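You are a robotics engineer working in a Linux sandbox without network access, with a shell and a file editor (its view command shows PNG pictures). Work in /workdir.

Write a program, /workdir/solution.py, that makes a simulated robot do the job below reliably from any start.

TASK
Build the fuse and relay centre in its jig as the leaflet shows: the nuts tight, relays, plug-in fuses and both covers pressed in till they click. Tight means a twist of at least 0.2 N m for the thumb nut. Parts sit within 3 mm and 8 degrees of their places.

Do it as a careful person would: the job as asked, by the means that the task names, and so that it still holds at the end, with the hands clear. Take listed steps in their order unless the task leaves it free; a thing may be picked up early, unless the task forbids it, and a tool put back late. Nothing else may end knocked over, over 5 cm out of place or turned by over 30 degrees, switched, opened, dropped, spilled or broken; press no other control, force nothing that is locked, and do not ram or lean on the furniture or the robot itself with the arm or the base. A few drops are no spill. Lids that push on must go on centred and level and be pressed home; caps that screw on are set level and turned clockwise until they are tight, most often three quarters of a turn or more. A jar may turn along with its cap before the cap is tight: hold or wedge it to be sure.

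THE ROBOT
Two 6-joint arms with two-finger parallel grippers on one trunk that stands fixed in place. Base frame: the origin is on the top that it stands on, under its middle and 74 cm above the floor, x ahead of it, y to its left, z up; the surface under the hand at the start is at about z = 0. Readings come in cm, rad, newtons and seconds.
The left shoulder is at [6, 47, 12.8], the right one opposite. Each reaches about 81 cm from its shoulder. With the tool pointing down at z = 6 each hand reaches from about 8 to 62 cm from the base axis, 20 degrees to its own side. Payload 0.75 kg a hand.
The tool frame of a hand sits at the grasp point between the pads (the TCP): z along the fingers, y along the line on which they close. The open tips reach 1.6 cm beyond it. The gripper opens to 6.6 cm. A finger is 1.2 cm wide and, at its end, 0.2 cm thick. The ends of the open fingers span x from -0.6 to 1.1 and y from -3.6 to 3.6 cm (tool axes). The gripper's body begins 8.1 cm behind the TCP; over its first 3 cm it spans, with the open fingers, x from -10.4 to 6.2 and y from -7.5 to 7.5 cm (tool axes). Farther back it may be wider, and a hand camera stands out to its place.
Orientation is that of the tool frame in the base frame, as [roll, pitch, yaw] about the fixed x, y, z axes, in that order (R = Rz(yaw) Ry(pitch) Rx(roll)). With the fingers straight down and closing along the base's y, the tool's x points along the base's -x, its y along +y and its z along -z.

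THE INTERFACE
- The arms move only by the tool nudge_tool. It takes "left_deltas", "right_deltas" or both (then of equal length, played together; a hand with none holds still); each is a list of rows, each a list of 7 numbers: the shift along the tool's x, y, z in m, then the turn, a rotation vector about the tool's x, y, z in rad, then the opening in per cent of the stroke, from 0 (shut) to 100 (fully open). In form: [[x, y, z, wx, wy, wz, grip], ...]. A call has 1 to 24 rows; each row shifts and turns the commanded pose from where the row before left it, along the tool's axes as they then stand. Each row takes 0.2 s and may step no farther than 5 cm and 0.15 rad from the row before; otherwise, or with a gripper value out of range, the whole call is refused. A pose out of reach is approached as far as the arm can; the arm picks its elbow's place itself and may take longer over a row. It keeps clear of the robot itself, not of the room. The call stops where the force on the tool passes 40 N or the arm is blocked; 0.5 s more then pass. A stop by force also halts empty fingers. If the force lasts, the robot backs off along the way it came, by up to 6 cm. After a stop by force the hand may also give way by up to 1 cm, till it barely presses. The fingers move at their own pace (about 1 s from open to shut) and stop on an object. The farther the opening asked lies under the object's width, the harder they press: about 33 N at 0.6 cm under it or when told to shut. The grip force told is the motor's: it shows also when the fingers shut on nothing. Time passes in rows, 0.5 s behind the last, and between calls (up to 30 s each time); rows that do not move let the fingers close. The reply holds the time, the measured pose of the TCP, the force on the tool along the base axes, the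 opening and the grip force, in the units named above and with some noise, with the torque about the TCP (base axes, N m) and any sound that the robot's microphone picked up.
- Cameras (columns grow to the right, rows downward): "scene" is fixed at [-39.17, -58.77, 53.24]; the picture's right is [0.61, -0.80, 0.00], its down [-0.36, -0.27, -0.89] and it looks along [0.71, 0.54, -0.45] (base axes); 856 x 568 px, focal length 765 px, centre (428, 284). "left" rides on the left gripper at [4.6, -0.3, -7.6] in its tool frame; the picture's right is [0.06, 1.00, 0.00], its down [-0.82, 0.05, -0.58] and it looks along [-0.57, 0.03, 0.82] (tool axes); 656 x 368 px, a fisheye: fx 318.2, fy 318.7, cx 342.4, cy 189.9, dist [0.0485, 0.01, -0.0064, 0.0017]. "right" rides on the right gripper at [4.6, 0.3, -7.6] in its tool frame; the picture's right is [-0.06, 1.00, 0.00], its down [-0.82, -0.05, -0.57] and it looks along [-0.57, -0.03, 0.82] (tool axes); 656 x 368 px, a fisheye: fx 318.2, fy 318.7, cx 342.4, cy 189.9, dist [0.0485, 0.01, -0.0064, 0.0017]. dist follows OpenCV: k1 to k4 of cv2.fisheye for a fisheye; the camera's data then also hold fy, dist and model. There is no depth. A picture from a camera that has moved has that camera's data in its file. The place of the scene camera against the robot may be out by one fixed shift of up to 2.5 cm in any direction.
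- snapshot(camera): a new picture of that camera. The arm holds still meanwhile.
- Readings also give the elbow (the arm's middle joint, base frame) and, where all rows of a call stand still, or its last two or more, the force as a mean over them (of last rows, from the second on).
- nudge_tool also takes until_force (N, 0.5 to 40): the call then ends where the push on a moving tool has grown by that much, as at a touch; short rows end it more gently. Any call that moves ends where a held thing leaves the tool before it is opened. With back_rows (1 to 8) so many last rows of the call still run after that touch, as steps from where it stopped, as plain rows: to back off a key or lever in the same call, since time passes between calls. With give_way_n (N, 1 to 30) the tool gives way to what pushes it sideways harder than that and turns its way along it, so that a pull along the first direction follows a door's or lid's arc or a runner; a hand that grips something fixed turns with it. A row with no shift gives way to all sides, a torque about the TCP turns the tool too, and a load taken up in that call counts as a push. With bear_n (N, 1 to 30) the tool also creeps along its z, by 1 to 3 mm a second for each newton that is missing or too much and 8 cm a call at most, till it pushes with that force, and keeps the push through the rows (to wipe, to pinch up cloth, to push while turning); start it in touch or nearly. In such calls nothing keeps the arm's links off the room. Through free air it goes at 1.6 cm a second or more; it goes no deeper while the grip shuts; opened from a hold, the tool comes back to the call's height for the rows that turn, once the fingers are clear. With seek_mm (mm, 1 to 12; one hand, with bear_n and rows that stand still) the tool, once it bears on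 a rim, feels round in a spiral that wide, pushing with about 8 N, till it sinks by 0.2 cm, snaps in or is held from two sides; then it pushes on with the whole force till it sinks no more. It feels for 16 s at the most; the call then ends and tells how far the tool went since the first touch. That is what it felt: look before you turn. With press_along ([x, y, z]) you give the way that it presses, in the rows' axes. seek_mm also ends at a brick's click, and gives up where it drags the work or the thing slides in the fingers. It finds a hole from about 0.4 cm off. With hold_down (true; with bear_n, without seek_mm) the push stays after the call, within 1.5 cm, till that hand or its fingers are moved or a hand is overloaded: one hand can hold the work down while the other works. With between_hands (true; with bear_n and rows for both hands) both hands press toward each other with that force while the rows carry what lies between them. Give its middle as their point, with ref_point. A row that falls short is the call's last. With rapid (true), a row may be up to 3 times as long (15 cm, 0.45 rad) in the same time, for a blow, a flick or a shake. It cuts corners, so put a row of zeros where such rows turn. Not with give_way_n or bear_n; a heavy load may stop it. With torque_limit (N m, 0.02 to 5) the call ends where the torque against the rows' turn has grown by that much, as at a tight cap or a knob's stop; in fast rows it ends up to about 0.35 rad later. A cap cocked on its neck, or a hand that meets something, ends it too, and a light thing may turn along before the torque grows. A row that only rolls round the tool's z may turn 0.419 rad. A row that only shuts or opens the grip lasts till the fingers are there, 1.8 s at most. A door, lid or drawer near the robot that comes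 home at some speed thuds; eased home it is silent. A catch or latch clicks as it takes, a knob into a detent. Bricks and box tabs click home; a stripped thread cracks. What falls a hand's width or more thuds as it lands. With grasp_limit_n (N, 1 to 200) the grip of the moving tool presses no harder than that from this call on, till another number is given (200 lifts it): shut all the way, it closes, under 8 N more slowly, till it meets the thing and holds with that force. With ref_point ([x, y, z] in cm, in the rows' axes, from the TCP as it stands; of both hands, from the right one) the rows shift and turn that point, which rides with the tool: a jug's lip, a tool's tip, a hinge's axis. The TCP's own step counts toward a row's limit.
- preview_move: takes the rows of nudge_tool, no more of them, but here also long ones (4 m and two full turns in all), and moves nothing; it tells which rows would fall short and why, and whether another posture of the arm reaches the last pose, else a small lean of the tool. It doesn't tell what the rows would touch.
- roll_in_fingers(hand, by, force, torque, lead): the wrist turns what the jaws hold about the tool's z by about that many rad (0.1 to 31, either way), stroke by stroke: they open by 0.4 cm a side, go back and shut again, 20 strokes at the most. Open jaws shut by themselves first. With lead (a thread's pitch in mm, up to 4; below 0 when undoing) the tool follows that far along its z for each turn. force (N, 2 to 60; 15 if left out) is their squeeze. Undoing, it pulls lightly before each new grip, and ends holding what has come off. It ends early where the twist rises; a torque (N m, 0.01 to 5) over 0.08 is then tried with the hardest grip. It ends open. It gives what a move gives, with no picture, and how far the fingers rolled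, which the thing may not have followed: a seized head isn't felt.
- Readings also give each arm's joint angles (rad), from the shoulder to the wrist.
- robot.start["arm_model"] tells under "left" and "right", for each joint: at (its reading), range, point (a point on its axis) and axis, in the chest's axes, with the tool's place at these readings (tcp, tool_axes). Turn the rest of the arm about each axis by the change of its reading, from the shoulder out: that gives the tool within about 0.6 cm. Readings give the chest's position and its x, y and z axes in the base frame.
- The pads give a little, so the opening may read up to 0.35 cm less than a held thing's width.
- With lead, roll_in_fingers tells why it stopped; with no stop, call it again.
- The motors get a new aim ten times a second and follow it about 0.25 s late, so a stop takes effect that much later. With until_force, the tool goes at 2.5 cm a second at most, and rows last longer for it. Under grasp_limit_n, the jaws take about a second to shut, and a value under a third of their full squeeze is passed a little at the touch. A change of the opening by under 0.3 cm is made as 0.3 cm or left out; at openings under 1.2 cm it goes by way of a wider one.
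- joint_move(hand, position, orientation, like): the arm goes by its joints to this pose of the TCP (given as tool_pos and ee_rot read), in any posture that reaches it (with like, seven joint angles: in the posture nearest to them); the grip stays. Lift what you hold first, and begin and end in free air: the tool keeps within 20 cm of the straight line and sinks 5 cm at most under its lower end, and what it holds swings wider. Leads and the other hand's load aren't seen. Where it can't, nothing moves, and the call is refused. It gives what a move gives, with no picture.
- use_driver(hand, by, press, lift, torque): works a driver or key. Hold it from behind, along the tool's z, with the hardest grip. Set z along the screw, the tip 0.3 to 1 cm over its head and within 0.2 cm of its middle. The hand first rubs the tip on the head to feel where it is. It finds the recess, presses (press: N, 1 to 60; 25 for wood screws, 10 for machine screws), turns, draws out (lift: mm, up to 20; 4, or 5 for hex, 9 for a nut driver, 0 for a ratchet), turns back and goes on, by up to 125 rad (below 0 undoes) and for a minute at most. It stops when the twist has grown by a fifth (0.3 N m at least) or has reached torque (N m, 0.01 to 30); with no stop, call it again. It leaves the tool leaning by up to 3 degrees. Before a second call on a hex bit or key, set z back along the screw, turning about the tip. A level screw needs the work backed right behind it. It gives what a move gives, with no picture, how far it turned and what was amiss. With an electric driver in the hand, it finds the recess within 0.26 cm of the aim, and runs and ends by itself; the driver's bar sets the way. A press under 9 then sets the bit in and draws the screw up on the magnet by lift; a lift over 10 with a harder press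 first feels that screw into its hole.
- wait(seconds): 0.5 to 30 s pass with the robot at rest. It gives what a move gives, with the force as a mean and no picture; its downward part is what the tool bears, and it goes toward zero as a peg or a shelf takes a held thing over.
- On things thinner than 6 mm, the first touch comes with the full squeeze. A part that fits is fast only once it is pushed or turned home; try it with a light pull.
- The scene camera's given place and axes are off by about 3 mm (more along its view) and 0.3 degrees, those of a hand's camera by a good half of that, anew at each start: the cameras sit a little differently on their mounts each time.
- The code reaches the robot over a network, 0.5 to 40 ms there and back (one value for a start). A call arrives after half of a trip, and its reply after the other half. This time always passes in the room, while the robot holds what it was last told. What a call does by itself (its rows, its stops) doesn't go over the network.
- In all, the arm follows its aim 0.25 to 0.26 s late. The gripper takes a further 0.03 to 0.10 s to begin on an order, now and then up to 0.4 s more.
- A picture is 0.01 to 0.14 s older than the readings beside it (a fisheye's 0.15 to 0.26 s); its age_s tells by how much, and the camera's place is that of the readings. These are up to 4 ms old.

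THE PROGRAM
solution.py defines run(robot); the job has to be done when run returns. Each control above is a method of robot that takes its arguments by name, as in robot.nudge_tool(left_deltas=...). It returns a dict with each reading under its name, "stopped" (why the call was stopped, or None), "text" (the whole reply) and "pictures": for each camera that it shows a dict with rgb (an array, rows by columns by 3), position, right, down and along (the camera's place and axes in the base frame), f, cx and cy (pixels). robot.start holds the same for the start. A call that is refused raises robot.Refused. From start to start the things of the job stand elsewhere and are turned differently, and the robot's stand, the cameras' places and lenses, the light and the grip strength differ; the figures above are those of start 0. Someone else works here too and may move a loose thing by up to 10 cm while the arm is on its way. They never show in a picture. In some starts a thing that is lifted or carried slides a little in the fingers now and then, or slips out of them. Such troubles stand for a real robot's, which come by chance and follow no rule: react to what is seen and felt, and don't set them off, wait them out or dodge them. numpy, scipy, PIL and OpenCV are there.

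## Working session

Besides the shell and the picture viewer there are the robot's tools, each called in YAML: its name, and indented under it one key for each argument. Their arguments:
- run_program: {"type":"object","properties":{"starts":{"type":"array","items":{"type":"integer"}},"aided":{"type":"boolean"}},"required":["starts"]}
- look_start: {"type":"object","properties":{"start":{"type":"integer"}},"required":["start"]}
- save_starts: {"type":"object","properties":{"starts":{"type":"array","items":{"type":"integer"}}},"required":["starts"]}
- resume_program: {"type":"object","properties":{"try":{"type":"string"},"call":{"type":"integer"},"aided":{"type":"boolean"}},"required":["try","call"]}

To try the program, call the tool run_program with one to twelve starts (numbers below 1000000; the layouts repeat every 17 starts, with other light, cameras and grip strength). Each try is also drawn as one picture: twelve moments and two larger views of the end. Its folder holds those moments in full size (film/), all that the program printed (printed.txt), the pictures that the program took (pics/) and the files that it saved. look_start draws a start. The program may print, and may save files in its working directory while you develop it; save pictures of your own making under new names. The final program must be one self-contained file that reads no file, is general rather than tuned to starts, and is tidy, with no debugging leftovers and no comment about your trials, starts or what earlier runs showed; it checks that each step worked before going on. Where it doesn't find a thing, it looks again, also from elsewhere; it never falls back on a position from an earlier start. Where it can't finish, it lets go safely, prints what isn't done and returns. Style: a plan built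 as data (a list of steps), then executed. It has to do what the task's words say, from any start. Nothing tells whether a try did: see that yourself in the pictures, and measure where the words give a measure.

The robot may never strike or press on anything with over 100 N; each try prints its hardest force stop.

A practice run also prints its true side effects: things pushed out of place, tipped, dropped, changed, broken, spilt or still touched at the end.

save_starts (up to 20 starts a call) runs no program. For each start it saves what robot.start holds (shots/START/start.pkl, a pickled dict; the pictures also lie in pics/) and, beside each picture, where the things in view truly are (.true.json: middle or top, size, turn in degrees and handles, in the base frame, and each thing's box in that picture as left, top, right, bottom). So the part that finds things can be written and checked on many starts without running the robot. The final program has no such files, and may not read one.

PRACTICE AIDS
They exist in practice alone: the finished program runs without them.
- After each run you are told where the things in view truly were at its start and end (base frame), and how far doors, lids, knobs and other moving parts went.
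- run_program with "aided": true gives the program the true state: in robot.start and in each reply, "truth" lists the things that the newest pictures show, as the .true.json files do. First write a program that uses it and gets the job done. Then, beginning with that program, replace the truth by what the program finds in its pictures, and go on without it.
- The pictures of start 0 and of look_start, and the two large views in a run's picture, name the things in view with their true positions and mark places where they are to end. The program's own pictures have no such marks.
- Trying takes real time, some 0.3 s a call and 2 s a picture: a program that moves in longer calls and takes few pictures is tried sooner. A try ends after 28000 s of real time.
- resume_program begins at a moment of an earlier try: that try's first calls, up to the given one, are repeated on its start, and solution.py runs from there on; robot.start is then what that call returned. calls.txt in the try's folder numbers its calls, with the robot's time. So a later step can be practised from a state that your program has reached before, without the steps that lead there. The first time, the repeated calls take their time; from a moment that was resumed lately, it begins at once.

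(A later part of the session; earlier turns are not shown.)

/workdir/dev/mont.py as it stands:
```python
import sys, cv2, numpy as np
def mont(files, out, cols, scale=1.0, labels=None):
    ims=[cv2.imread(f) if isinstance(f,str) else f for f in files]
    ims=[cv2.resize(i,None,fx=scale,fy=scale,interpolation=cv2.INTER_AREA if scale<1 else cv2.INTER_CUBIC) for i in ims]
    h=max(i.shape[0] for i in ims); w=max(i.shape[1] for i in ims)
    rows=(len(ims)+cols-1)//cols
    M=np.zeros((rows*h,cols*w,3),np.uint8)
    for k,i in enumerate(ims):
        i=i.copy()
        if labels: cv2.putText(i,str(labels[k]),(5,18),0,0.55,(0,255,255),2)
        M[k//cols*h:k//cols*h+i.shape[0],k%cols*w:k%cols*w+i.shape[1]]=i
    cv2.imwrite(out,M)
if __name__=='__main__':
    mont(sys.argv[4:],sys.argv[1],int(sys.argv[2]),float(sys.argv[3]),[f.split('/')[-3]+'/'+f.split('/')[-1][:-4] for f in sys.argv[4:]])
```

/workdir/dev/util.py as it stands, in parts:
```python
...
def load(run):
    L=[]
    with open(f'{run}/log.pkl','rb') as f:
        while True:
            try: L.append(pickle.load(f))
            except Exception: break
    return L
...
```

```bash
cd /workdir && cat > tmp/a.py <<'E'
import sys; sys.path.insert(0,'dev')
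from util import *
for run,ns in (('034_start2',[242,243,247]),('034_start4',[116,117,121]),('034_start8',[243]),('034_start7',[250])):
    for n,name,kw,rep,dt in load('runs/'+run):
        if n in ns and 'text' in rep:
            print(run,n,name,len(kw.get('left_deltas',[])),rep['left_joint angles'],rep['left_tool_pos'], '\n   ', '\n    '.join(l for l in rep['text'].splitlines() if not l.startswith(('left','right','time','chest','truth')))[:600])
E
python3 tmp/a.py; cat src/10_geom.py | sed -n '/class Kinematics/,$p'
```

```text
class Kinematics:
    """A six-joint arm with a spherical wrist, sized from the robot's own arm model."""

    def __init__(self, model, chest):
        points = np.array(model["point"]) + chest
        self.shoulder = points[1]
        upper = points[3] - points[1]
        self.upper = norm(upper)
        self.bend = math.atan2(norm(upper[:2]), upper[2]) - model["at"][1]
        self.bend = min(self.bend, -math.atan2(norm(upper[:2]), upper[2]) - model["at"][1], key=lambda b: abs(b - 0.2))
        self.fore = norm(points[5] - points[3])
        self.hand = norm(np.array(model["tcp"]) + chest - points[5])
        self.mirror = 1.0 if model["axis"][0][2] > 0 else -1.0
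        self.limits = np.delete(np.array(model["range"]), 2, axis=0)

    def from_reading(self, angles):
        return np.delete(np.array(angles, float), 2) * [self.mirror, 1, 1, self.mirror, 1, self.mirror]

    def to_reading(self, q):
        return np.insert(q * [self.mirror, 1, 1, self.mirror, 1, self.mirror], 2, 0.0).tolist()

    def frames(self, q):
        """The frames of the six joints, and last that of the tool."""
        waist = shift(*self.shoulder) @ rot_z(q[0])
        shoulder = waist @ rot_y(q[1])
        elbow = shoulder @ shift(self.upper * math.sin(self.bend), 0, self.upper * math.cos(self.bend)) @ rot_y(q[2])
        forearm = elbow @ shift(z=self.fore) @ rot_z(q[3])
        wrist = forearm @ rot_y(q[4])
        flange = wrist @ rot_z(q[5])
        return waist, shoulder, elbow, forearm, wrist, flange, flange @ shift(z=self.hand)

    def forward(self, q):
        return self.frames(q)[-1]

    def jacobian(self, q):
        """The tool's shift and turn in the base frame for a turn of each joint."""
        frames = self.frames(q)
        axes = np.array([frame[:3, k] for frame, k in zip(frames, (2, 1, 1, 2, 1, 2))])
        arms = np.array([frames[-1][:3, 3] - frame[:3, 3] for frame in frames[:6]])
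        return np.vstack([np.cross(axes, arms).T, axes.T])

    def inverse(self, pose, near=None):
        """The elbow-up joint angles for a pose, or None; the wrist bends down unless near tells otherwise."""
        wrist = pose[:3, 3] - self.hand * pose[:3, 2] - self.shoulder
        reach = norm(wrist)
        cosine = (reach ** 2 - self.upper ** 2 - self.fore ** 2) / (2 * self.upper * self.fore)
        if abs(cosine) > 1:
            return None
        fold = math.acos(cosine)
        waist = heading(wrist)
        lean = math.atan2(math.hypot(*wrist[:2]), wrist[2])
        lean -= math.atan2(self.fore * math.sin(fold), self.upper + self.fore * cosine)
        rest = (rot_z(waist) @ rot_y(lean + fold))[:3, :3].T @ pose[:3, :3]
        q = np.array([waist, lean - self.bend, fold + self.bend, math.atan2(rest[1, 2], rest[0, 2]),
                      math.acos(np.clip(rest[2, 2], -1, 1)), math.atan2(rest[2, 1], -rest[2, 0])])
        if near is not None:
            if abs(wrap(q[3] - near[3])) > math.pi / 2 and q[4] < 0.5:
                q[3:] = q[3] + math.pi, -q[4], q[5] + math.pi
            q = near + wrap(q - near)
        return q

    def margin(self, q):
        return float(np.min(np.minimum(q - self.limits[:, 0], self.limits[:, 1] - q)))Traceback (most recent call last):
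  File "/workdir/tmp/a.py", line 6, in <module>
    print(run,n,name,len(kw.get('left_deltas',[])),rep['left_joint angles'],rep['left_tool_pos'], '\n   ', '\n    '.join(l for l in rep['text'].splitlines() if not l.startswith(('left','right','time','chest','truth')))[:600])
                                                   ~~~^^^^^^^^^^^^^^^^^^^^^
KeyError: 'left_joint angles'
```

```bash
cd /workdir && cat > tmp/a.py <<'E'
import sys; sys.path.insert(0,'dev')
from util import *
for run,ns in (('034_start2',[241,243,247]),('034_start4',[115,117,121]),('034_start8',[243]),('034_start7',[250])):
    for n,name,kw,rep,dt in load('runs/'+run):
        if n in ns and 'left_joint angles' in rep:
            print(run,n,name,len(kw.get('left_deltas',[])),rep['left_joint angles'],rep['left_tool_pos'], '\n   ', '\n    '.join(l for l in rep['text'].splitlines() if not l.startswith(('left','right','time','chest','truth')))[:600])
        if n==0: print(np.array(rep['arm_model']['left']['range']).T)
E
python3 tmp/a.py
```

```text
[[-3.054 -1.815  0.     0.035 -3.054 -1.833 -3.054]
 [ 3.054  1.222  0.     3.107  3.054  2.199  3.054]]
034_start2 241 wait 0 [1.374, -0.145, 0.0, 2.424, 0.052, 1.306, -2.936] [8.11, 31.31, 5.82] 
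    
034_start2 243 nudge_tool 19 [1.789, -0.394, 0.0, 2.555, -0.229, 1.183, -0.518] [6.82, 31.3, 6.95] 
    
034_start2 247 nudge_tool 2 [1.785, -0.412, 0.0, 2.553, -0.223, 1.21, -0.534] [6.88, 31.63, 7.32] 
    
[[-3.054 -1.815  0.     0.035 -3.054 -1.833 -3.054]
 [ 3.054  1.222  0.     3.107  3.054  2.199  3.054]]
034_start4 115 wait 0 [-0.061, -0.187, 0.0, 2.37, 0.236, 1.309, -2.602] [24.51, 43.61, 7.82] 
    
034_start4 117 nudge_tool 13 [0.384, -0.195, 0.0, 2.459, -0.003, 1.271, -1.517] [20.38, 41.24, 5.76] 
    
034_start4 121 nudge_tool 9 [0.902, -0.199, 0.0, 2.555, -0.26, 1.227, -0.283] [17.85, 39.75, 4.56] 
    
[[-3.054 -1.815  0.     0.035 -3.054 -1.833 -3.054]
 [ 3.054  1.222  0.     3.107  3.054  2.199  3.054]]
034_start8 243 nudge_tool 12 [0.452, -0.197, 0.0, 2.466, 0.14, 1.33, 0.264] [17.66, 38.36, 6.34] 
    
[[-3.054 -1.815  0.     0.035 -3.054 -1.833 -3.054]
 [ 3.054  1.222  0.     3.107  3.054  2.199  3.054]]
034_start7 250 nudge_tool 1 [1.161, -0.328, 0.0, 2.646, 0.045, 0.986, 0.407] [11.22, 33.13, 3.04] 
    
```

```bash
cd /workdir && cat > tmp/a.py <<'E'
import sys; sys.path.insert(0,'dev')
from util import *
for run,ns in (('034_start2',[243,247]),('034_start4',[117,121]),('034_start8',[243]),('034_start7',[250])):
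    for n,name,kw,rep,dt in load('runs/'+run):
        if n in ns and 'left_joint angles' in rep:
            print(run,n,rep['text'].splitlines()[0][:500], [l[:500] for l in rep['text'].splitlines() if 'reach' in l][1:], rep['left_elbow'])
E
python3 tmp/a.py
```

```text
034_start2 243 time: 327.0 [] [7.29, 52.88, 42.82]
034_start2 247 time: 331.3 [] [7.4, 53.41, 42.69]
034_start4 117 time: 206.6 [] [5.99, 47.02, 43.38]
034_start4 121 time: 213.0 [] [6.0, 47.11, 43.4]
034_start8 243 time: 314.4 [] [5.99, 47.0, 43.39]
034_start7 250 time: 319.5 [] [4.4, 50.71, 43.09]
```

```bash
cd /workdir && cat > tmp/a.py <<'E'
import sys; sys.path.insert(0,'dev')
from util import *
for run,ns in (('034_start2',[243,247]),('034_start4',[117,121]),('034_start8',[243]),('034_start7',[250])):
    for n,name,kw,rep,dt in load('runs/'+run):
        if n in ns and 'left_joint angles' in rep:
            print(run,n,rep['stopped'],[l[:600] for l in rep['text'].splitlines() if not l.startswith(('right','time','chest','truth','left_'))], [l[:600] for l in rep['text'].splitlines() if 'reach' in l])
E
python3 tmp/a.py
```

```text
034_start2 243 None ["left hand out of reach, approached as far as the arm can: row 19 (row 19: the arm would meet the robot's body; short by 1.4 cm and 0.017 rad)", "left joints allow a turn about the tool's z of: [2.443, -3.491]"] ["left hand out of reach, approached as far as the arm can: row 19 (row 19: the arm would meet the robot's body; short by 1.4 cm and 0.017 rad)"]
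034_start2 247 None ["left hand out of reach, approached as far as the arm can: row 2 (row 2: the arm would meet the robot's body; short by 1.7 cm and 0.017 rad)", "left joints allow a turn about the tool's z of: [2.443, -3.491]"] ["left hand out of reach, approached as far as the arm can: row 2 (row 2: the arm would meet the robot's body; short by 1.7 cm and 0.017 rad)"]
034_start4 117 None ["left hand out of reach, approached as far as the arm can: row 7 (row 7: the arm would meet the robot's body; short by 0.6 cm and 0.105 rad)", "left joints allow a turn about the tool's z of: [1.396, -4.538]"] ["left hand out of reach, approached as far as the arm can: row 7 (row 7: the arm would meet the robot's body; short by 0.6 cm and 0.105 rad)"]
034_start4 121 None ["left joints allow a turn about the tool's z of: [2.618, -3.316]"] []
034_start8 243 None ["left hand out of reach, approached as far as the arm can: row 10 (row 10: the arm would meet the robot's body; short by 0.1 cm and 0.105 rad)", "left joints allow a turn about the tool's z of: [1.222, 0.0]"] ["left hand out of reach, approached as far as the arm can: row 10 (row 10: the arm would meet the robot's body; short by 0.1 cm and 0.105 rad)"]
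034_start7 250 None ["left hand out of reach, approached as far as the arm can: row 1 (row 1: the arm would meet the robot's body; short by 0.6 cm and 0.0 rad)", "left joints allow a turn about the tool's z of: [1.396, 0.0]"] ["left hand out of reach, approached as far as the arm can: row 1 (row 1: the arm would meet the robot's body; short by 0.6 cm and 0.0 rad)"]
```

```bash
cd /workdir && for k in 3 9 7; do echo == $k; sed -n '/CKPT thumb nut 2, far/,/CKPT thumb nut 2, near/p' runs/034_start$k/log.txt | grep -vE "examine|box |in hand" | cut -c1-170 | head -42; done
```

```text
== 3
 424 CKPT thumb nut 2, far row t=557 cpu=49 real=978
 430   move True left cost 0.15 tilts 2 0 width 2.6 [32.9  9.1  7.9]
 433    last look 0.82 (was 0.85) seen 61 [ 0.01  0.   -0.02]
 439    at grip [-0.04 -0.06 -0.08] [ 2.8 -0.9  3.8]
 440    shut 2.47 2.6 [-0.07 -0.13 -0.03]
 454    over its place [-0.12 -0.14 -0.41] [-0.4  0.4  0.2]
 458    entered [ 0.   -0.    0.01] [-1.4  3.1  4.2]
 459    seated [ 0.   -0.    0.01] [0.1 0.1 9. ]
 464    measure thumb nut 2, far row [ 0.02 -0.05  0.67] angle 0.5 score 0.87 seen 61
 472    at nut [ 0.1   0.06 -0.02] [ 0.7 -1.1  3.2] -0.03
 476    stroke 0 [0.27 0.06 0.08] [-3.   1.2 -0.2] 0.06 2.45
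 480    stroke 1 [ 0.27  0.11 -0.01] [-2.5  2.7 -1.1] 0.06 2.45
 484    stroke 2 [ 0.21  0.14 -0.05] [-1.3 -1.6 -0.6] 0.11 2.46
 489    stroke 3 [ 0.19  0.09 -0.01] [-3.   0.9  5. ] 0.03 2.47
 493    stroke 4 [0.13 0.12 0.07] [ 0.1 -3.3 -0.3] 0.03 2.46
 497    stroke 5 [0.17 0.09 0.05] [-3.1  2.3 -0.1] 0.02 2.45
 502    stroke 6 [0.13 0.09 0.1 ] [-1.6 -0.2  2.3] 0.04 2.45
 506    stroke 7 [0.12 0.06 0.13] [ 0.4 -1.8  2.9] 0.05 2.45
 510    stop 8 [-0.75 -0.83  0.34] [ 0.2 -0.9 -0.1] [ 0.14  0.02 -0.06] stopped in row 10 (left hand): the held thing left the tool; the commanded pose is now the measure
 510   TROUBLE thumb nut 2, far row stopped in row 10 (left hand): the held thing left the tool; the commanded pose is now the measured one
 516    measure thumb nut 2, far row [ 0.01 -0.05 -0.02] angle 0.8 score 0.87 seen 61
 524    at nut [ 0.13  0.01 -0.11] [-4.3  5.6 -0.2] -0.03
 527   TROUBLE thumb nut 2, far row the nut is not on its stud
 532    measure thumb nut 2, far row [ 0.02 -0.06 -0.06] angle 1.0 score 0.87 seen 60
 540    at nut [-0.12 -0.07  0.11] [-0.1  0.5  1.2] -0.03
 544    stop 0 [-0.13 -0.22  0.2 ] [-0.8  3.4  2.3] [-0.05 -0.07 -0.25] stopped in row 2 (left hand): the torque grew by the amount asked; the commanded pose is now the m
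 549    twists [0.32 0.32 0.34 0.4  0.35]
 553 CKPT thumb nut 2, near row t=717 cpu=51 real=1246
== 9
 424 CKPT thumb nut 2, far row t=558 cpu=49 real=967
 431   move False left cost 0.29 tilts 30 30 width 2.6 [44.8 54.   2.2]
 435    last look 0.86 (was 0.79) seen 53 [ 0.02  0.02 -0.04]
 441    at grip [-0.04 -0.05 -0.03] [ 0.5 -1.8  3.1]
 442    shut 2.46 2.6 [-0.05 -0.08  0.04]
 453    put down [-0.05 -0.07 -0.02] [ 2.5 -0.2  2.1]
 458    lies 0.82
 458   move True left cost 0.11 tilts 0 0 width 2.6 [33.   9.2  7.9]
 461    last look 0.80 (was 0.82) seen 61 [-0.1   0.01 -0.1 ]
 467    at grip [ 0.17  0.01 -0.06] [0.7 0.1 2.6]
 468    shut 2.46 2.6 [0.18 0.01 0.1 ]
 482    over its place [-0.01 -0.09 -0.37] [-0.4 -0.  -0.2]
 486    entered [ 0.01  0.05 -0.  ] [ 2.8 -2.1  8.9]
 487    seated [ 0.    0.05 -0.01] [-0.1  0.6  8.8]
 492    measure thumb nut 2, far row [ 0.05 -0.03  0.73] angle 0.9 score 0.84 seen 61
 500    at nut [ 0.03 -0.11  0.01] [ 1.5 -2.1  2.7] 0.02
 504    stroke 0 [ 0.25  0.21 -0.03] [ 0.6 -3.7 -4.2] 0.03 2.46
 508    stroke 1 [0.21 0.15 0.  ] [ 0.9 -3.2 -0.3] 0.06 2.48
 512    stroke 2 [ 0.19  0.11 -0.05] [-1.7 -0.5 -0.9] 0.09 2.46
 517    stroke 3 [ 0.16  0.15 -0.06] [-3.2  2.4 -0.5] 0.06 2.46
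 521    stroke 4 [ 0.12  0.14 -0.02] [ 0.3 -1.9 -0.5] 0.03 2.44
 525    stroke 5 [0.1  0.14 0.03] [-0.8  0.3  0.2] 0.05 2.44
 530    stroke 6 [0.07 0.1  0.04] [-0.7  0.7  0.6] 0.05 2.46
 534    stroke 7 [-0.01  0.12  0.05] [ 1. -2.  1.] 0.03 2.44
 538    stop 8 [-0.11  0.01 -0.02] [-0.8  1.5 -0.2] [-0.15 -0.05 -0.02] stopped in row 7 (left hand): the held thing left the tool; the commanded pose is now the measured
 538   TROUBLE thumb nut 2, far row stopped in row 7 (left hand): the held thing left the tool; the commanded pose is now the measured one
 544    measure thumb nut 2, far row [-0.07 -0.07 -0.09] angle 0.2 score 0.88 seen 61
 552    at nut [0.01 0.08 0.09] [ 1.3 -1.   3. ] 0.02
 556    stop 0 [-0.23 -0.42  0.28] [-1.1  1.8 -0.5] [-0.15 -0.13 -0.24] stopped in row 3 (left hand): the torque grew by the amount asked; the commanded pose is now the m
 559    twists [0.29 0.39 0.44]
 563 CKPT thumb nut 2, near row t=731 cpu=51 real=1253
== 7
 465 CKPT thumb nut 2, far row t=584 cpu=55 real=1028
 471   move True left cost 0.25 tilts 2 0 width 2.6 [33.4 -1.2  7.9]
 474    last look 0.86 (was 0.83) seen 61 [-0.07 -0.01  0.01]
 480    at grip [ 0.08 -0.02  0.02] [ 0.  -1.9  2.8]
 481    shut 2.46 2.6 [0.09 0.   0.1 ]
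 494    over its place [-0.07 -0.03 -0.17] [ 0.7  0.5 -0.2]
 498    entered [ 0.07  0.09 -0.08] [ 0.8 -4.1  2.5]
 499    seated [0.05 0.07 0.04] [ 0.7 -3.   4.1]
 504    measure thumb nut 2, far row [-0.08 -0.06  0.66] angle 0.3 score 0.86 seen 61
 512    at nut [-0.01 -0.02 -0.11] [ 0.7 -3.2  2.4] 0.01
 516    stroke 0 [ 0.2   0.09 -0.12] [-1.4 -1.8  0.1] 0.03 2.44
 520    stroke 1 [ 0.18  0.13 -0.2 ] [ 0.  -0.2 -0.5] 0.03 2.46
 524    stroke 2 [ 0.08  0.09 -0.27] [ 0.8 -2.8 -0.1] 0.05 2.46
 529    stroke 3 [ 0.05  0.09 -0.08] [ 1.8 -4.5 -0.6] 0.04 2.47
 533    stroke 4 [ 0.13  0.08 -0.06] [ 1.5 -4.9  0.6] 0.07 2.45
 537    stroke 5 [0.04 0.08 0.01] [-1.3  3.3 -0.3] 0.07 2.44
 542    stroke 6 [0.02 0.09 0.19] [-2.3  1.1  0.4] 0.03 2.45
 546    stroke 7 [0.   0.05 0.08] [ 1.1 -2.2 -0.1] 0.04 2.44
 549   TROUBLE thumb nut 2, far row the nut is not on its stud
 554    measure thumb nut 2, far row [ 0.   -0.07 -0.07] angle 0.8 score 0.87 seen 61
 562    at nut [ 0.18 -0.07  0.07] [-3.1  6.   0.5] 0.0
 565   TROUBLE thumb nut 2, far row the nut is not on its stud
 570    measure thumb nut 2, far row [ 0.   -0.07 -0.07] angle 0.8 score 0.85 seen 61
 578    at nut [-0.08  0.03 -0.1 ] [ 1.5 -1.9  2.2] 0.01
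 581   TROUBLE thumb nut 2, far row the nut is not on its stud
 586    measure thumb nut 2, far row [ 0.02 -0.07 -0.09] angle 0.8 score 0.86 seen 61
 594    at nut [-0.15 -0.12  0.05] [ 2.  -2.7  2. ] 0.0
 598    stop 0 [-0.07 -0.09 -0.27] [ 1.3 -2.1  1.1] [0.1  0.13 0.06] stopped in row 1 (left hand): the force on the tool passed its limit at 40 N (the readings are from a
 598   TROUBLE thumb nut 2, far row stopped in row 1 (left hand): the force on the tool passed its limit at 40 N (the readings are from after the stop); the commanded pos
 604    measure thumb nut 2, far row [ 0.02 -0.07 -0.08] angle 0.8 score 0.86 seen 61
 612    at nut [-0.03  0.13 -0.13] [ 1.3 -3.   3.7] 0.0
 616    stop 0 [-0.01  0.07 -0.07] [ 2.3 -4.  -0.1] [0.13 0.03 0.  ] stopped in row 2 (left hand): the held thing left the tool; the commanded pose is now the measured on
 616   TROUBLE thumb nut 2, far row stopped in row 2 (left hand): the held thing left the tool; the commanded pose is now the measured one
 622    measure thumb nut 2, far row [-0.02 -0.04 -0.04] angle 0.7 score 0.87 seen 61
 630    at nut [-0.02 -0.12  0.43] [  6.9 -13.7   0.6] 0.0
 633   TROUBLE thumb nut 2, far row the nut is not on its stud
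 638    measure thumb nut 2, far row [ 0.03 -0.09 -0.09] angle 0.7 score 0.87 seen 61
 646    at nut [0.13 0.07 0.1 ] [-1.1  0.7  2.3] -0.0
 650    stop 0 [ 0.16  0.23 -0.05] [ 1.6 -3.1 -1.5] [ 0.01  0.09 -0.21] stopped in row 6 (left hand): the torque grew by the amount asked; the commanded pose is now the m
 657   TROUBLE thumb nut 2, far row stopped in row 1 (left hand): the held thing left the tool; the commanded pose is now the measured one
 663    measure thumb nut 2, far row [-0.03 -0.05 -0.06] angle 0.5 score 0.89 seen 61
 671    at nut [-0.12 -0.07  0.  ] [ 1.  -2.8  2.8] 0.01
```

```bash
cd /workdir && sed -n '/CKPT 20 A fuse, far/,$p' runs/034_start12/log.txt | grep -vE "examine|box |in hand" | cut -c1-170 | head -50; cat > tmp/a.py <<'E'
import sys; sys.path.insert(0,'dev')
from util import *
for run,n0,n1 in (('034_start12',1060,1345),('034_start3',1280,1560),('034_start11',1180,1460)):
    for n,name,kw,rep,dt in load('runs/'+run):
        if n0<=n<=n1 and 'text' in rep:
            h=[l[:200] for l in rep['text'].splitlines() if l.startswith('heard') or 'snap' in l or 'click' in l]
            if h: print(run,n,name,{k:v for k,v in kw.items() if 'deltas' not in k},h)
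E
python3 tmp/a.py
```

```text
1053 CKPT 20 A fuse, far row t=1381 cpu=77 real=2526
1059   move False right cost 2.25 tilts 0 0 width 2.9 [ 44.2 -46.4   1.7]
1062    last look 0.73 (was 0.75) seen 91 [-0.01 -0.02  0.1 ]
1068    at grip [ 0.01 -0.11 -0.06] [0.2 1.2 4. ]
1069    shut 2.79 2.9 [ 0.01 -0.08  0.02]
1079    put down [-0.07  0.06  0.1 ] [1.2 0.1 6.6]
1084    lies 0.73
1084   move True right cost 2.04 tilts 53 38 width 2.9 [33.  -5.2  5.7]
1087    last look 0.80 (was 0.73) seen 65 [-0.07 -0.09 -0.12]
1093    at grip [0.04 0.01 0.07] [-2.5  0.   5.2]
1094    shut 2.79 2.9 [0.05 0.02 0.08]
1108    over its place [-0.09  0.07 -0.41] [0.6 0.5 0.2]
1112    entered [-0.01 -0.09 -0.12] [-0.1 -0.2  7.1]
1114    felt [-0.03 -0.12  0.48] [ 0.7  1.6 -0.6] None
1114    seated [-0.03 -0.12  0.48] [ 0.7  1.6 -0.6]
1119    measure 20 A fuse, far row [ 0.02 -0.01 -0.03] angle 0.8 score 0.79 seen 30
1129    touch [ 0.09 -0.07  0.4 ] [1.3 2.5 3.7]
1130    press 7 [ 0.1  -0.13  0.52] [ 0.5 -0.5  9.8] []
1131    press 14 [ 0.11 -0.13  0.52] [ 0.6  0.6 15.4] []
1132    press 21 [ 0.11 -0.13  0.52] [-3.6 -5.4 15.9] []
1133    press 28 [ 0.11 -0.14  0.53] [ 3.2  5.2 28.6] []
1134    press 35 [ 0.11 -0.14  0.53] [ 0.5  1.  29.8] []
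1135    press 42 [ 0.12 -0.14  0.54] [ 3.8  4.7 38.1] []
1136    pressed [ 0.1  -0.12  0.52] [1.2 0.7 1.3] [] stopped in row 2 (right hand): the force on the tool passed its limit at 44 N (the readings are from after the stop);
1138   TROUBLE 20 A fuse, far row it did not click
1143    measure 20 A fuse, far row [ 0.01 -0.07  0.29] angle 0.4 score 0.81 seen 32
1152    touch [-0.03  0.01  0.28] [0.8 2.  3.7]
1153    press 7 [0.01 0.05 0.53] [ 1.4  2.9 10.1] []
1154    press 14 [0.   0.05 0.54] [ 2.2  4.  17.5] []
1155    press 21 [0.01 0.06 0.54] [ 1.5  1.9 18.7] []
1156    press 28 [0.01 0.06 0.54] [ 3.   5.3 27. ] []
1157    press 35 [0.01 0.06 0.54] [-0.8 -1.2 24.6] []
1158    press 42 [0.02 0.06 0.54] [-1.5  0.8 31.6] []
1159    pressed [-0.    0.07  0.53] [1.1 0.7 1.2] [] stopped in row 2 (right hand): the force on the tool passed its limit at 44 N (the readings are from after the stop);
1161   TROUBLE 20 A fuse, far row it did not click
1166    measure 20 A fuse, far row [-0.   -0.    0.01] angle 0.7 score 0.78 seen 32
1175    touch [-0.06  0.01  0.38] [1.3 1.2 2.9]
1176    press 7 [-0.01  0.01  0.5 ] [-0.6 -1.5 11.1] []
1177    press 14 [-0.01  0.01  0.51] [ 3.   4.8 19.7] []
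1178    press 21 [-0.01  0.01  0.51] [-0.4 -0.4 20.4] []
1179    press 28 [0.   0.02 0.51] [ 3.5  5.9 29.3] []
1180    press 35 [0.   0.02 0.51] [ 0.   0.5 29.8] []
1181    press 42 [-0.    0.01  0.52] [ 4.2  7.7 39. ] []
1182    pressed [-0.01  0.03  0.5 ] [0.1 0.1 2.6] [] stopped in row 2 (right hand): the force on the tool passed its limit at 45 N (the readings are from after the stop);
1184   TROUBLE 20 A fuse, far row it did not click
1189    measure 20 A fuse, far row [ 0.   -0.08  0.3 ] angle 0.8 score 0.78 seen 32
1198    touch [ 0.06 -0.19  0.43] [-5.  -7.6 -0.7]
1199    press 7 [ 0.03 -0.19  0.52] [-3.8 -6.3  3.6] []
1200    press 14 [ 0.01 -0.2   0.53] [-1.3 -1.9 11.3] []
1201    press 21 [ 0.01 -0.2   0.53] [-3.2 -3.9 15.5] []
034_start12 1113 nudge_tool {'bear_n': 6.0, 'seek_mm': 3.0, 'press_along': [-0.6561185854067312, 0.0012331371089596603, 0.7546567969989674]} ['heard: snap']
034_start3 1334 nudge_tool {'bear_n': 6.0, 'seek_mm': 3.0, 'press_along': [-0.6497388549614473, -0.0008268630443602574, 0.7601570473598815]} ['heard: snap']
034_start11 1236 nudge_tool {'bear_n': 6.0, 'seek_mm': 3.0, 'press_along': [-0.6615607362959267, -0.011093375173878707, 0.7498095286263328]} ['heard: snap']
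```

```bash
cd /workdir && f(){ echo "== $1 $2"; sed -n "/CKPT $2/,/CKPT [^$3]/p" runs/034_start$1/log.txt | grep -E "CKPT|over its|entered|felt|measure|touch|press|TROUBLE" | cut -c1-120 | awk '/CKPT/{c++} c<2'| head -${4:-30}; }; f 1 "micro relay, near" x; f 5 "micro relay, near" x; f 10 "micro relay, far" x;  f 11 "power relay, far" x
```

```text
== 1 micro relay, near
1319 CKPT micro relay, near row t=1776 cpu=173 real=2874
1349    over its place [ 0.02  0.03 -0.33] [ 0.6 -0.3  0. ]
1353    entered [-0.03 -0.05 -0.14] [-0.9 -3.6  8.4]
1355    felt [-0.   -0.12  0.11] [0.  2.2 0.1] None
1360    measure micro relay, near row [ 0.01 -0.16  0.48] angle 2.0 score 0.77 seen 45
1370    touch [-0.19 -0.2  -0.02] [ 0.6  3.4 15. ]
1371    press 7 [-0.19 -0.19 -0.02] [ 1.6  4.7 18.4] []
1372    press 14 [-0.19 -0.19 -0.01] [ 0.2  1.8 18.6] []
1373    press 21 [-0.18 -0.17  0.01] [ 0.9  2.7 22. ] []
1374    press 28 [-0.19 -0.17  0.05] [ 0.8  3.3 30.7] []
1375    press 43 [-0.18 -0.16  0.06] [-2.7 -0.6 33.1] []
1376    pressed [-0.16 -0.16  0.09] [-0.5  0.   2.3] [] stopped in row 2 (right hand): the force on the tool passed its 
1378   TROUBLE micro relay, near row it did not click
1383    measure micro relay, near row [ 0.03 -0.07  0.49] angle 0.3 score 0.83 seen 46
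1392    touch [ 0.03 -0.13  0.08] [-0.7  3.8 13.9]
1393    press 7 [ 0.04 -0.13  0.09] [-3.3 -1.1 14.3] []
1394    press 14 [ 0.04 -0.13  0.1 ] [ 0.9  4.2 21.9] []
1395    press 21 [ 0.04 -0.13  0.1 ] [-0.6  2.4 25. ] []
1396    press 28 [ 0.04 -0.12  0.1 ] [-1.1 -0.1 26.6] []
1397    press 35 [ 0.04 -0.12  0.11] [-2.5 -1.7 28.3] []
1398    press 42 [ 0.04 -0.12  0.11] [-1.1  3.1 37.9] []
1399    pressed [ 0.06 -0.1   0.52] [0.5 1.9 4.4] ['heard: snap'] stopped in row 2 (right hand): the force on the tool p
== 5 micro relay, near
 942 CKPT micro relay, near row t=1263 cpu=73 real=2272
1000    over its place [-0.07 -0.14 -0.75] [-1.2  0.2  0.4]
1004    entered [-0.17 -0.3  -1.08] [-3.9 -7.1 16.5]
1006    felt [ 0.09  0.84 -0.29] [-1.   0.6  0.4] None
1011    measure micro relay, near row [-0.07 -0.01  0.82] angle 2.9 score 0.33 seen 46
1014    measure micro relay, near row [-0.03  0.01  0.11] angle 3.2 score 0.21 seen 72
1017    measure micro relay, near row [-0.05  0.03 -0.18] angle 1.9 score 0.28 seen 97
1026    touch [ 0.02 -0.47 -0.27] [ 2.1 11.4 14.5]
1027    press 7 [ 0.03 -0.46 -0.27] [-1.   2.7 11.6] []
1028    press 14 [ 0.03 -0.46 -0.26] [ 0.5  7.6 19.1] []
1029    press 21 [ 0.04 -0.48 -0.23] [-0.7  2.6 18.1] []
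1030    press 28 [ 0.04 -0.48 -0.23] [ 0.8  6.  24. ] []
1031    press 35 [ 0.04 -0.56 -0.13] [ 2.1  9.6 28.9] []
1032    press 42 [ 0.04 -0.57 -0.11] [-1.1  2.3 30. ] []
1033    press 57 [ 0.05 -0.58 -0.09] [ 0.4  2.6 36.7] []
1034    pressed [ 0.04 -0.65 -0.08] [ 0.  -0.7 -0.9] [] stopped in row 2 (right hand): the force on the tool passed its 
1036   TROUBLE micro relay, near row it did not click
1041    measure micro relay, near row [-0.09 -0.2   0.54] angle 2.3 score 0.88 seen 45
1050    touch [ 0.05 -0.28 -0.01] [ 3.9  7.9 13.8]
1051    press 7 [ 0.04 -0.28 -0.01] [ 0.4  2.9 13.4] []
1052    press 14 [ 0.05 -0.27  0.03] [ 2.2  7.6 19.3] []
1053    press 21 [ 0.02 -0.32  0.09] [ 4.1  9.3 24.8] []
1054    press 28 [ 0.01 -0.32  0.1 ] [ 4.1  9.6 27.6] []
1055    press 35 [-0.   -0.31  0.14] [ 4.2 10.1 32.6] []
1056    press 58 [ 0.01 -0.31  0.12] [-1.5 -4.1 33.4] []
1057    pressed [ 0.04 -0.3   0.47] [-0.5 -1.1 -0.3] ['heard: snap'] stopped in row 2 (right hand): the force on the too
== 10 micro relay, far
 782 CKPT micro relay, far row t=1053 cpu=62 real=1938
 837    over its place [-0.03  0.14 -0.3 ] [0.5 0.  0.1]
 841    entered [-0.14 -0.05 -0.23] [-1.6 -3.3  8. ]
 843    felt [-0.13 -0.18  0.01] [-1.   0.4 -1.2] None
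 848    measure micro relay, far row [ 0.07 -0.01  0.54] angle 0.7 score 0.84 seen 40
 858    touch [-0.01  0.04  0.01] [-1.5 -1.9 12. ]
 859    press 7 [-0.01  0.04  0.03] [-3.3 -4.3 13. ] []
 860    press 14 [-0.01  0.04  0.03] [-1.2 -1.2 20.9] []
 861    press 21 [-0.    0.04  0.03] [-4.7 -7.3 18.9] []
 862    press 28 [-0.01  0.04  0.03] [-1.8 -2.2 27.3] []
 863    press 35 [-0.    0.04  0.04] [-0.6 -0.3 31.9] []
 864    press 50 [0.02 0.03 0.07] [-1.8 -1.5 36.9] []
 865    pressed [0.07 0.06 0.15] [-1.  -0.3  3.4] [] stopped in row 2 (right hand): the force on the tool passed its lim
 867   TROUBLE micro relay, far row it did not click
 872    measure micro relay, far row [ 0.02 -0.05  0.42] angle 0.7 score 0.87 seen 47
 881    touch [-0.16  0.    0.1 ] [-2.  -4.6  9.6]
 882    press 7 [-0.17 -0.01  0.11] [ 0.6  0.  17.8] []
 883    press 14 [-0.16 -0.01  0.11] [-1.  -1.5 19.3] []
 884    press 21 [-0.17 -0.01  0.11] [-1.  -2.1 23.9] []
 885    press 28 [-0.17 -0.02  0.11] [-3.6 -6.3 25.9] []
 886    press 35 [-0.16 -0.02  0.11] [-1.7 -5.  32.4] []
 887    pressed [-0.16  0.02  0.55] [1.8 2.9 1.6] ['heard: snap'] stopped in row 2 (right hand): the force on the tool p
== 11 power relay, far
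 688 CKPT power relay, far row t=911 cpu=61 real=1523
 722    over its place [ 0.12 -0.08 -0.29] [ 0.6 -0.  -0.1]
 726    entered [ 0.15  0.01 -0.03] [-2.6 -4.4  7.6]
 731    measure power relay, far row [-0.11 -0.08  0.91] angle 1.6 score 0.54 seen 76
 734    measure power relay, far row [-0.15 -0.08  0.7 ] angle 1.8 score 0.59 seen 120
 743    touch [-0.04 -0.14 -0.11] [ 2.9  3.6 15.5]
 744    press 7 [-0.05 -0.14 -0.09] [ 3.1  2.7 18.4] []
 745    press 14 [-0.09 -0.14 -0.06] [ 2.   1.8 22.6] []
 746    press 21 [-0.08 -0.13 -0.03] [ 1.8  0.7 25. ] []
 747    press 28 [-0.1  -0.11  0.01] [ 2.3  1.9 29.1] []
 748    press 35 [-0.11 -0.1   0.04] [ 4.9  3.2 33.1] []
 749    press 50 [-0.1  -0.09  0.05] [-0.9 -2.1 35.4] []
 750    pressed [-0.12 -0.1   0.07] [1.1 1.3 1.2] [] stopped in row 2 (right hand): the force on the tool passed its lim
 752   TROUBLE power relay, far row it did not click
 757    measure power relay, far row [-0.01  0.06  0.16] angle 1.6 score 0.38 seen 62
 766    touch [-0.08 -0.02  0.03] [ 3.   0.9 15.9]
 767    press 7 [-0.07 -0.02  0.02] [ 4.5  1.9 18.2] []
 768    press 14 [-0.06  0.    0.03] [ 1.6 -1.9 18.9] []
 769    press 21 [-0.05  0.    0.03] [ 2.8  0.1 25.3] []
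 770    press 28 [-0.05  0.01  0.03] [ 2.8  0.2 29.5] []
 771    press 35 [-0.04  0.05  0.27] [ 3.5  1.2 26. ] []
 772    press 42 [-0.03  0.06  0.45] [ 2.2 -1.1 29. ] ['heard: snap']
 773    pressed [-0.01  0.04  0.45] [1.2 0.3 5.6] ['heard: snap'] None
```

```bash
cd /workdir && sed -n '/CKPT power relay, far/,/CKPT power relay, near/p' runs/034_start1/log.txt | cut -c1-150 | head -90; sed -n '/CKPT socket cover/,$p' runs/034_start6/log.txt | cut -c1-150
```

```text
 949 CKPT power relay, far row t=1317 cpu=135 real=2067
 956   examine power relay 2 [ 30.62 -25.87   1.54] up [-0.92  0.   -0.38] score 0.68 doubt 0.59 odd 0.29
 956   move False right cost 1.62 tilts 7 15 width 2.78 [16.1 -4.1  2.1]
 959    last look 0.66 (was 0.68) seen 87 [-0.01 -0.06  0.14]
 965    at grip [-0.08  0.13  0.11] [2.1 0.4 2.7]
 966    shut 2.69 2.78 [-0.09  0.16  0.16]
 969    in hand 0.64 seen 59 [-0.    -0.001  0.035 -0.001  0.035  0.005]
 972    in hand 0.79 seen 59 [-0.012 -0.005  0.037 -0.     0.004  0.001]
 976    put down [-0.06 -0.03 -0.06] [0.4 3.1 4.8]
 981    lies 0.65
 981   move True right cost 1.53 tilts 44 45 width 2.78 [33.4 -8.   5.3]
 984    last look 0.73 (was 0.65) seen 80 [-0.01 -0.08 -0.09]
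 990    at grip [-0.01  0.03  0.03] [-2.7 -5.1  1.7]
 991    shut 2.69 2.78 [-0.11 -0.08  0.05]
 994    in hand 0.76 seen 54 [-0.058 -0.006  0.002 -0.001 -0.021  0.003]
 998    in hand 0.62 seen 55 [-0.174 -0.062  0.323 -0.001 -0.063 -0.003]
 998    box 0.67 seen 220 [-0.095 -0.044 -0.071 -0.007 -0.003  0.   ]
1005    in hand 0.70 seen 55 [ 0.028 -0.006 -0.041 -0.     0.006 -0.001]
1005    box 0.51 seen 177 [-0.104 -0.056 -0.026 -0.005 -0.004 -0.   ]
1005    over its place [-0.01 -0.04 -0.28] [-0.2 -0.2 -0.1]
1009    entered [-0.09 -0.06  0.06] [ 0.3 -2.2  5.8]
1009    seated [-0.09 -0.06  0.06] [ 0.3 -2.2  5.8]
1014    box 0.61 seen 322 [-0.104 -0.062 -0.019 -0.008 -0.001 -0.   ]
1014    measure power relay, far row [ 0.08 -0.1   0.98] angle 0.6 score 0.57 seen 76
1017    box 0.61 seen 322 [-0.104 -0.062 -0.019 -0.008 -0.001 -0.   ]
1017    box 0.75 seen 491 [-0.137  0.052 -0.067 -0.002  0.002 -0.001]
1017    measure power relay, far row [ 0.05 -0.11  0.88] angle 3.4 score 0.61 seen 157
1020    box 0.61 seen 322 [-0.104 -0.062 -0.019 -0.008 -0.001 -0.   ]
1020    box 0.75 seen 491 [-0.137  0.052 -0.067 -0.002  0.002 -0.001]
1020    box 0.77 seen 506 [-0.066  0.14   0.019  0.001 -0.001  0.001]
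1020    measure power relay, far row [ 0.08 -0.11  0.87] angle 3.0 score 0.62 seen 238
1020   TROUBLE power relay, far row it does not sit in its place
1027   examine power relay 2 [ 42.31 -17.16   1.24] up [-1.   -0.01 -0.03] score 0.64 doubt 0.74 odd 0.00
1030   examine power relay 3 [ 42.29 -17.15   1.26] up [-1.   -0.01 -0.02] score 0.67 doubt 0.72 odd 0.00
1030   push power relay None
1036   examine power relay 2 [33.21 -8.71  4.96] up [-0.01  1.    0.08] score 0.32 doubt 0.63 odd 0.09
1045   examine micro relay 2 [39.31 -6.88  1.29] up [-0.92 -0.02  0.4 ] score 0.67 doubt 0.56 odd 0.00
1048    last look 0.56 (was 0.67) seen 82 [-0.   -0.02  0.04]
1054    at grip [0.04 0.04 0.04] [3.9 3.2 9.7]
1055    shut 2.09 2.2 [-0.03  0.3   0.08]
1058    in hand 0.57 seen 56 [-0.012 -0.027 -0.04  -0.001  0.038 -0.012]
1061    in hand 0.59 seen 55 [-0.083 -0.017  0.045 -0.002  0.031 -0.006]
1065    put down [ 0.01 -0.03 -0.07] [-1.4 -3.4  2.8]
1070    lies 0.59
1070   push power relay None
1076   examine power relay 2 [33.37 -8.63  6.06] up [-0.82  0.57  0.1 ] score 0.28 doubt 0.59 odd 0.18
1079   examine power relay 3 [34.39 -7.38  5.17] up [ 0.07 -0.04 -1.  ] score 0.21 doubt 0.86 odd 0.00
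1083   examine power relay 4 [33.46 -7.17  4.91] up [-0.02  0.04  1.  ] score 0.51 doubt 0.59 odd 0.00
1086    last look 0.44 (was 0.51) seen 64 [-0.1  -0.08  0.02]
1092    at grip [-0.01  0.01 -0.06] [0.7 1.6 2.5]
1093    shut 2.76 2.78 [0.05 0.07 0.07]
1096    in hand 0.39 seen 56 [ 0.002 -0.052 -0.028 -0.002  0.005 -0.003]
1100    in hand 0.66 seen 56 [ 0.029 -0.001  0.006  0.001  0.027 -0.008]
1104    put down [ 0.02  0.04 -0.07] [-0.9 -3.4  7.2]
1109    lies 0.80
1109   move True right cost 1.54 tilts 45 45 width 2.78 [33.4 -8.   5.3]
1112    last look 0.74 (was 0.80) seen 80 [-0.03  0.08  0.01]
1118    at grip [ 0.   -0.1  -0.08] [0.8 1.5 2.8]
1119    shut 2.69 2.78 [-0.08 -0.07  0.02]
1122    in hand 0.76 seen 54 [-0.009 -0.    -0.04   0.    -0.01   0.   ]
1126    in hand 0.49 seen 54 [ 0.027 -0.002 -0.022 -0.    -0.017 -0.   ]
1126    box 0.65 seen 217 [-0.061 -0.16  -0.086 -0.001 -0.005  0.   ]
1133    in hand 0.68 seen 56 [-0.032 -0.048  0.067 -0.002 -0.01  -0.003]
1133    box 0.52 seen 175 [-0.099 -0.136 -0.041 -0.001 -0.004  0.001]
1133    over its place [ 0.06  0.05 -0.1 ] [ 0.9  0.3 -0.2]
1137    entered [-0.01 -0.06 -0.15] [-1.1 -2.5  5.9]
1139    felt [-0.06 -0.02  0.14] [ 0.9  0.3 -0.2] None
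1139    seated [-0.06 -0.02  0.14] [ 0.9  0.3 -0.2]
1144    box 0.64 seen 350 [ 0.028 -0.064 -0.035 -0.002  0.002  0.002]
1144    measure power relay, far row [0.03 0.01 0.73] angle 1.1 score 0.52 seen 50
1148    box 0.67 seen 200 [ 0.048  0.004  0.024 -0.003 -0.004 -0.001]
1154    touch [-0.06 -0.06  0.05] [2.2 1.5 9.7]
1155    press 7 [ 0.01 -0.11  0.09] [ 0.4  0.5 14.3] []
1156    press 14 [ 0.02 -0.11  0.1 ] [ 0.   1.1 18.1] []
1157    press 21 [ 0.04 -0.1   0.19] [ 2.5  1.9 21.4] []
1158    press 28 [ 0.04 -0.07  0.36] [ 1.6  2.7 21.8] []
1159    press 35 [ 0.03 -0.07  0.49] [-0.7 -2.4 22.9] ['heard: snap']
1160    pressed [ 0.03 -0.07  0.48] [-2.5 -4.8  1.5] ['heard: snap'] None
1162 CKPT power relay, near row t=1597 cpu=168 real=2556
1640 CKPT socket cover t=2042 cpu=99 real=3786
1647   examine socket cover 2 [ 55.64 -36.4    4.25] up [-0.01  0.    1.  ] score 0.52 doubt 0.00 odd 0.01
1647   move True right cost 0.05 tilts 1 0 width 1.6 [ 30.6 -12.2   8.3]
1650    last look 0.55 (was 0.52) seen 145 [ 0.03 -0.05  0.01]
1656    at grip [-0.07 -0.04 -0.04] [2.1 0.  2.4]
1657    shut 1.52 1.6 [-0.06  0.05  0.11]
1660   TROUBLE socket cover it slipped out of the fingers
1662   TROUBLE socket cover stopped in row 1 (right hand): the held thing left the tool; the commanded pose is now the measured one
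1671   examine socket cover 2 [ 55.96 -36.51   3.68] up [ 0. -0.  1.] score 0.04 doubt 0.00 odd 0.53
1674   examine socket cover 3 [ 55.95 -36.44   3.62] up [-0.  0.  1.] score 0.06 doubt 0.00 odd 0.59
1677   examine socket cover 4 [ 56.19 -36.24   3.34] up [-0. -0.  1.] score 0.06 doubt 0.00 odd 0.91
1686   stock socket cover [ 55.7 -36.8   1.7] score 0.49
1692   examine socket cover 2 [ 55.63 -36.81   4.23] up [-0. -0.  1.] score 0.52 doubt 0.00 odd 0.00
1692   move True right cost 0.04 tilts 0 0 width 1.6 [ 30.6 -12.2   8.3]
1695    last look 0.55 (was 0.52) seen 146 [0.09 0.08 0.03]
1701    at grip [-0.03  0.02 -0.02] [1.9 0.3 2.9]
1702    shut 1.52 1.6 [-0.02  0.01  0.02]
1705    in hand 0.47 seen 98 [ 0.006  0.028 -0.013  0.    -0.006  0.003]
1708    in hand 0.52 seen 96 [ 0.001 -0.006  0.003  0.003 -0.003  0.003]
1708    box 0.14 seen 213 [-0.268  0.223  0.733  0.045  0.057  0.015]
1715    in hand 0.51 seen 96 [ 0.011  0.008  0.006  0.001 -0.006 -0.   ]
1715    box 0.14 seen 154 [ 0.024 -0.051  0.098 -0.002  0.    -0.   ]
1715    over its place [ 0.1  -0.04 -0.31] [-0.2 -0.   0. ]
1719    entered [ 0.01 -0.09 -0.18] [1.5 1.7 2.4]
1720    seated [ 0.01 -0.08  0.06] [0.6 2.3 4.8]
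1725    box 0.20 seen 347 [-0.007  0.071 -0.019 -0.001  0.002  0.003]
1725    measure socket cover [0.02 0.06 0.06] angle 0.2 score 0.51 seen 160
1728    box 0.19 seen 141 [-0.091  0.014  0.025 -0.002  0.051  0.002]
1734    touch [-0.11 -0.    0.  ] [ 0.7 -1.5 14.8]
1735    press 7 [-0.11 -0.    0.  ] [-0.7 -3.7 15.2] []
1736    press 14 [-0.11  0.06  0.11] [ 1.  -1.2 21.8] ['heard: snap']
1737    pressed [-0.1   0.06  0.1 ] [-0.3 -3.7 10.8] ['heard: snap'] None
1739 CKPT end t=2152 cpu=102 real=3925
```

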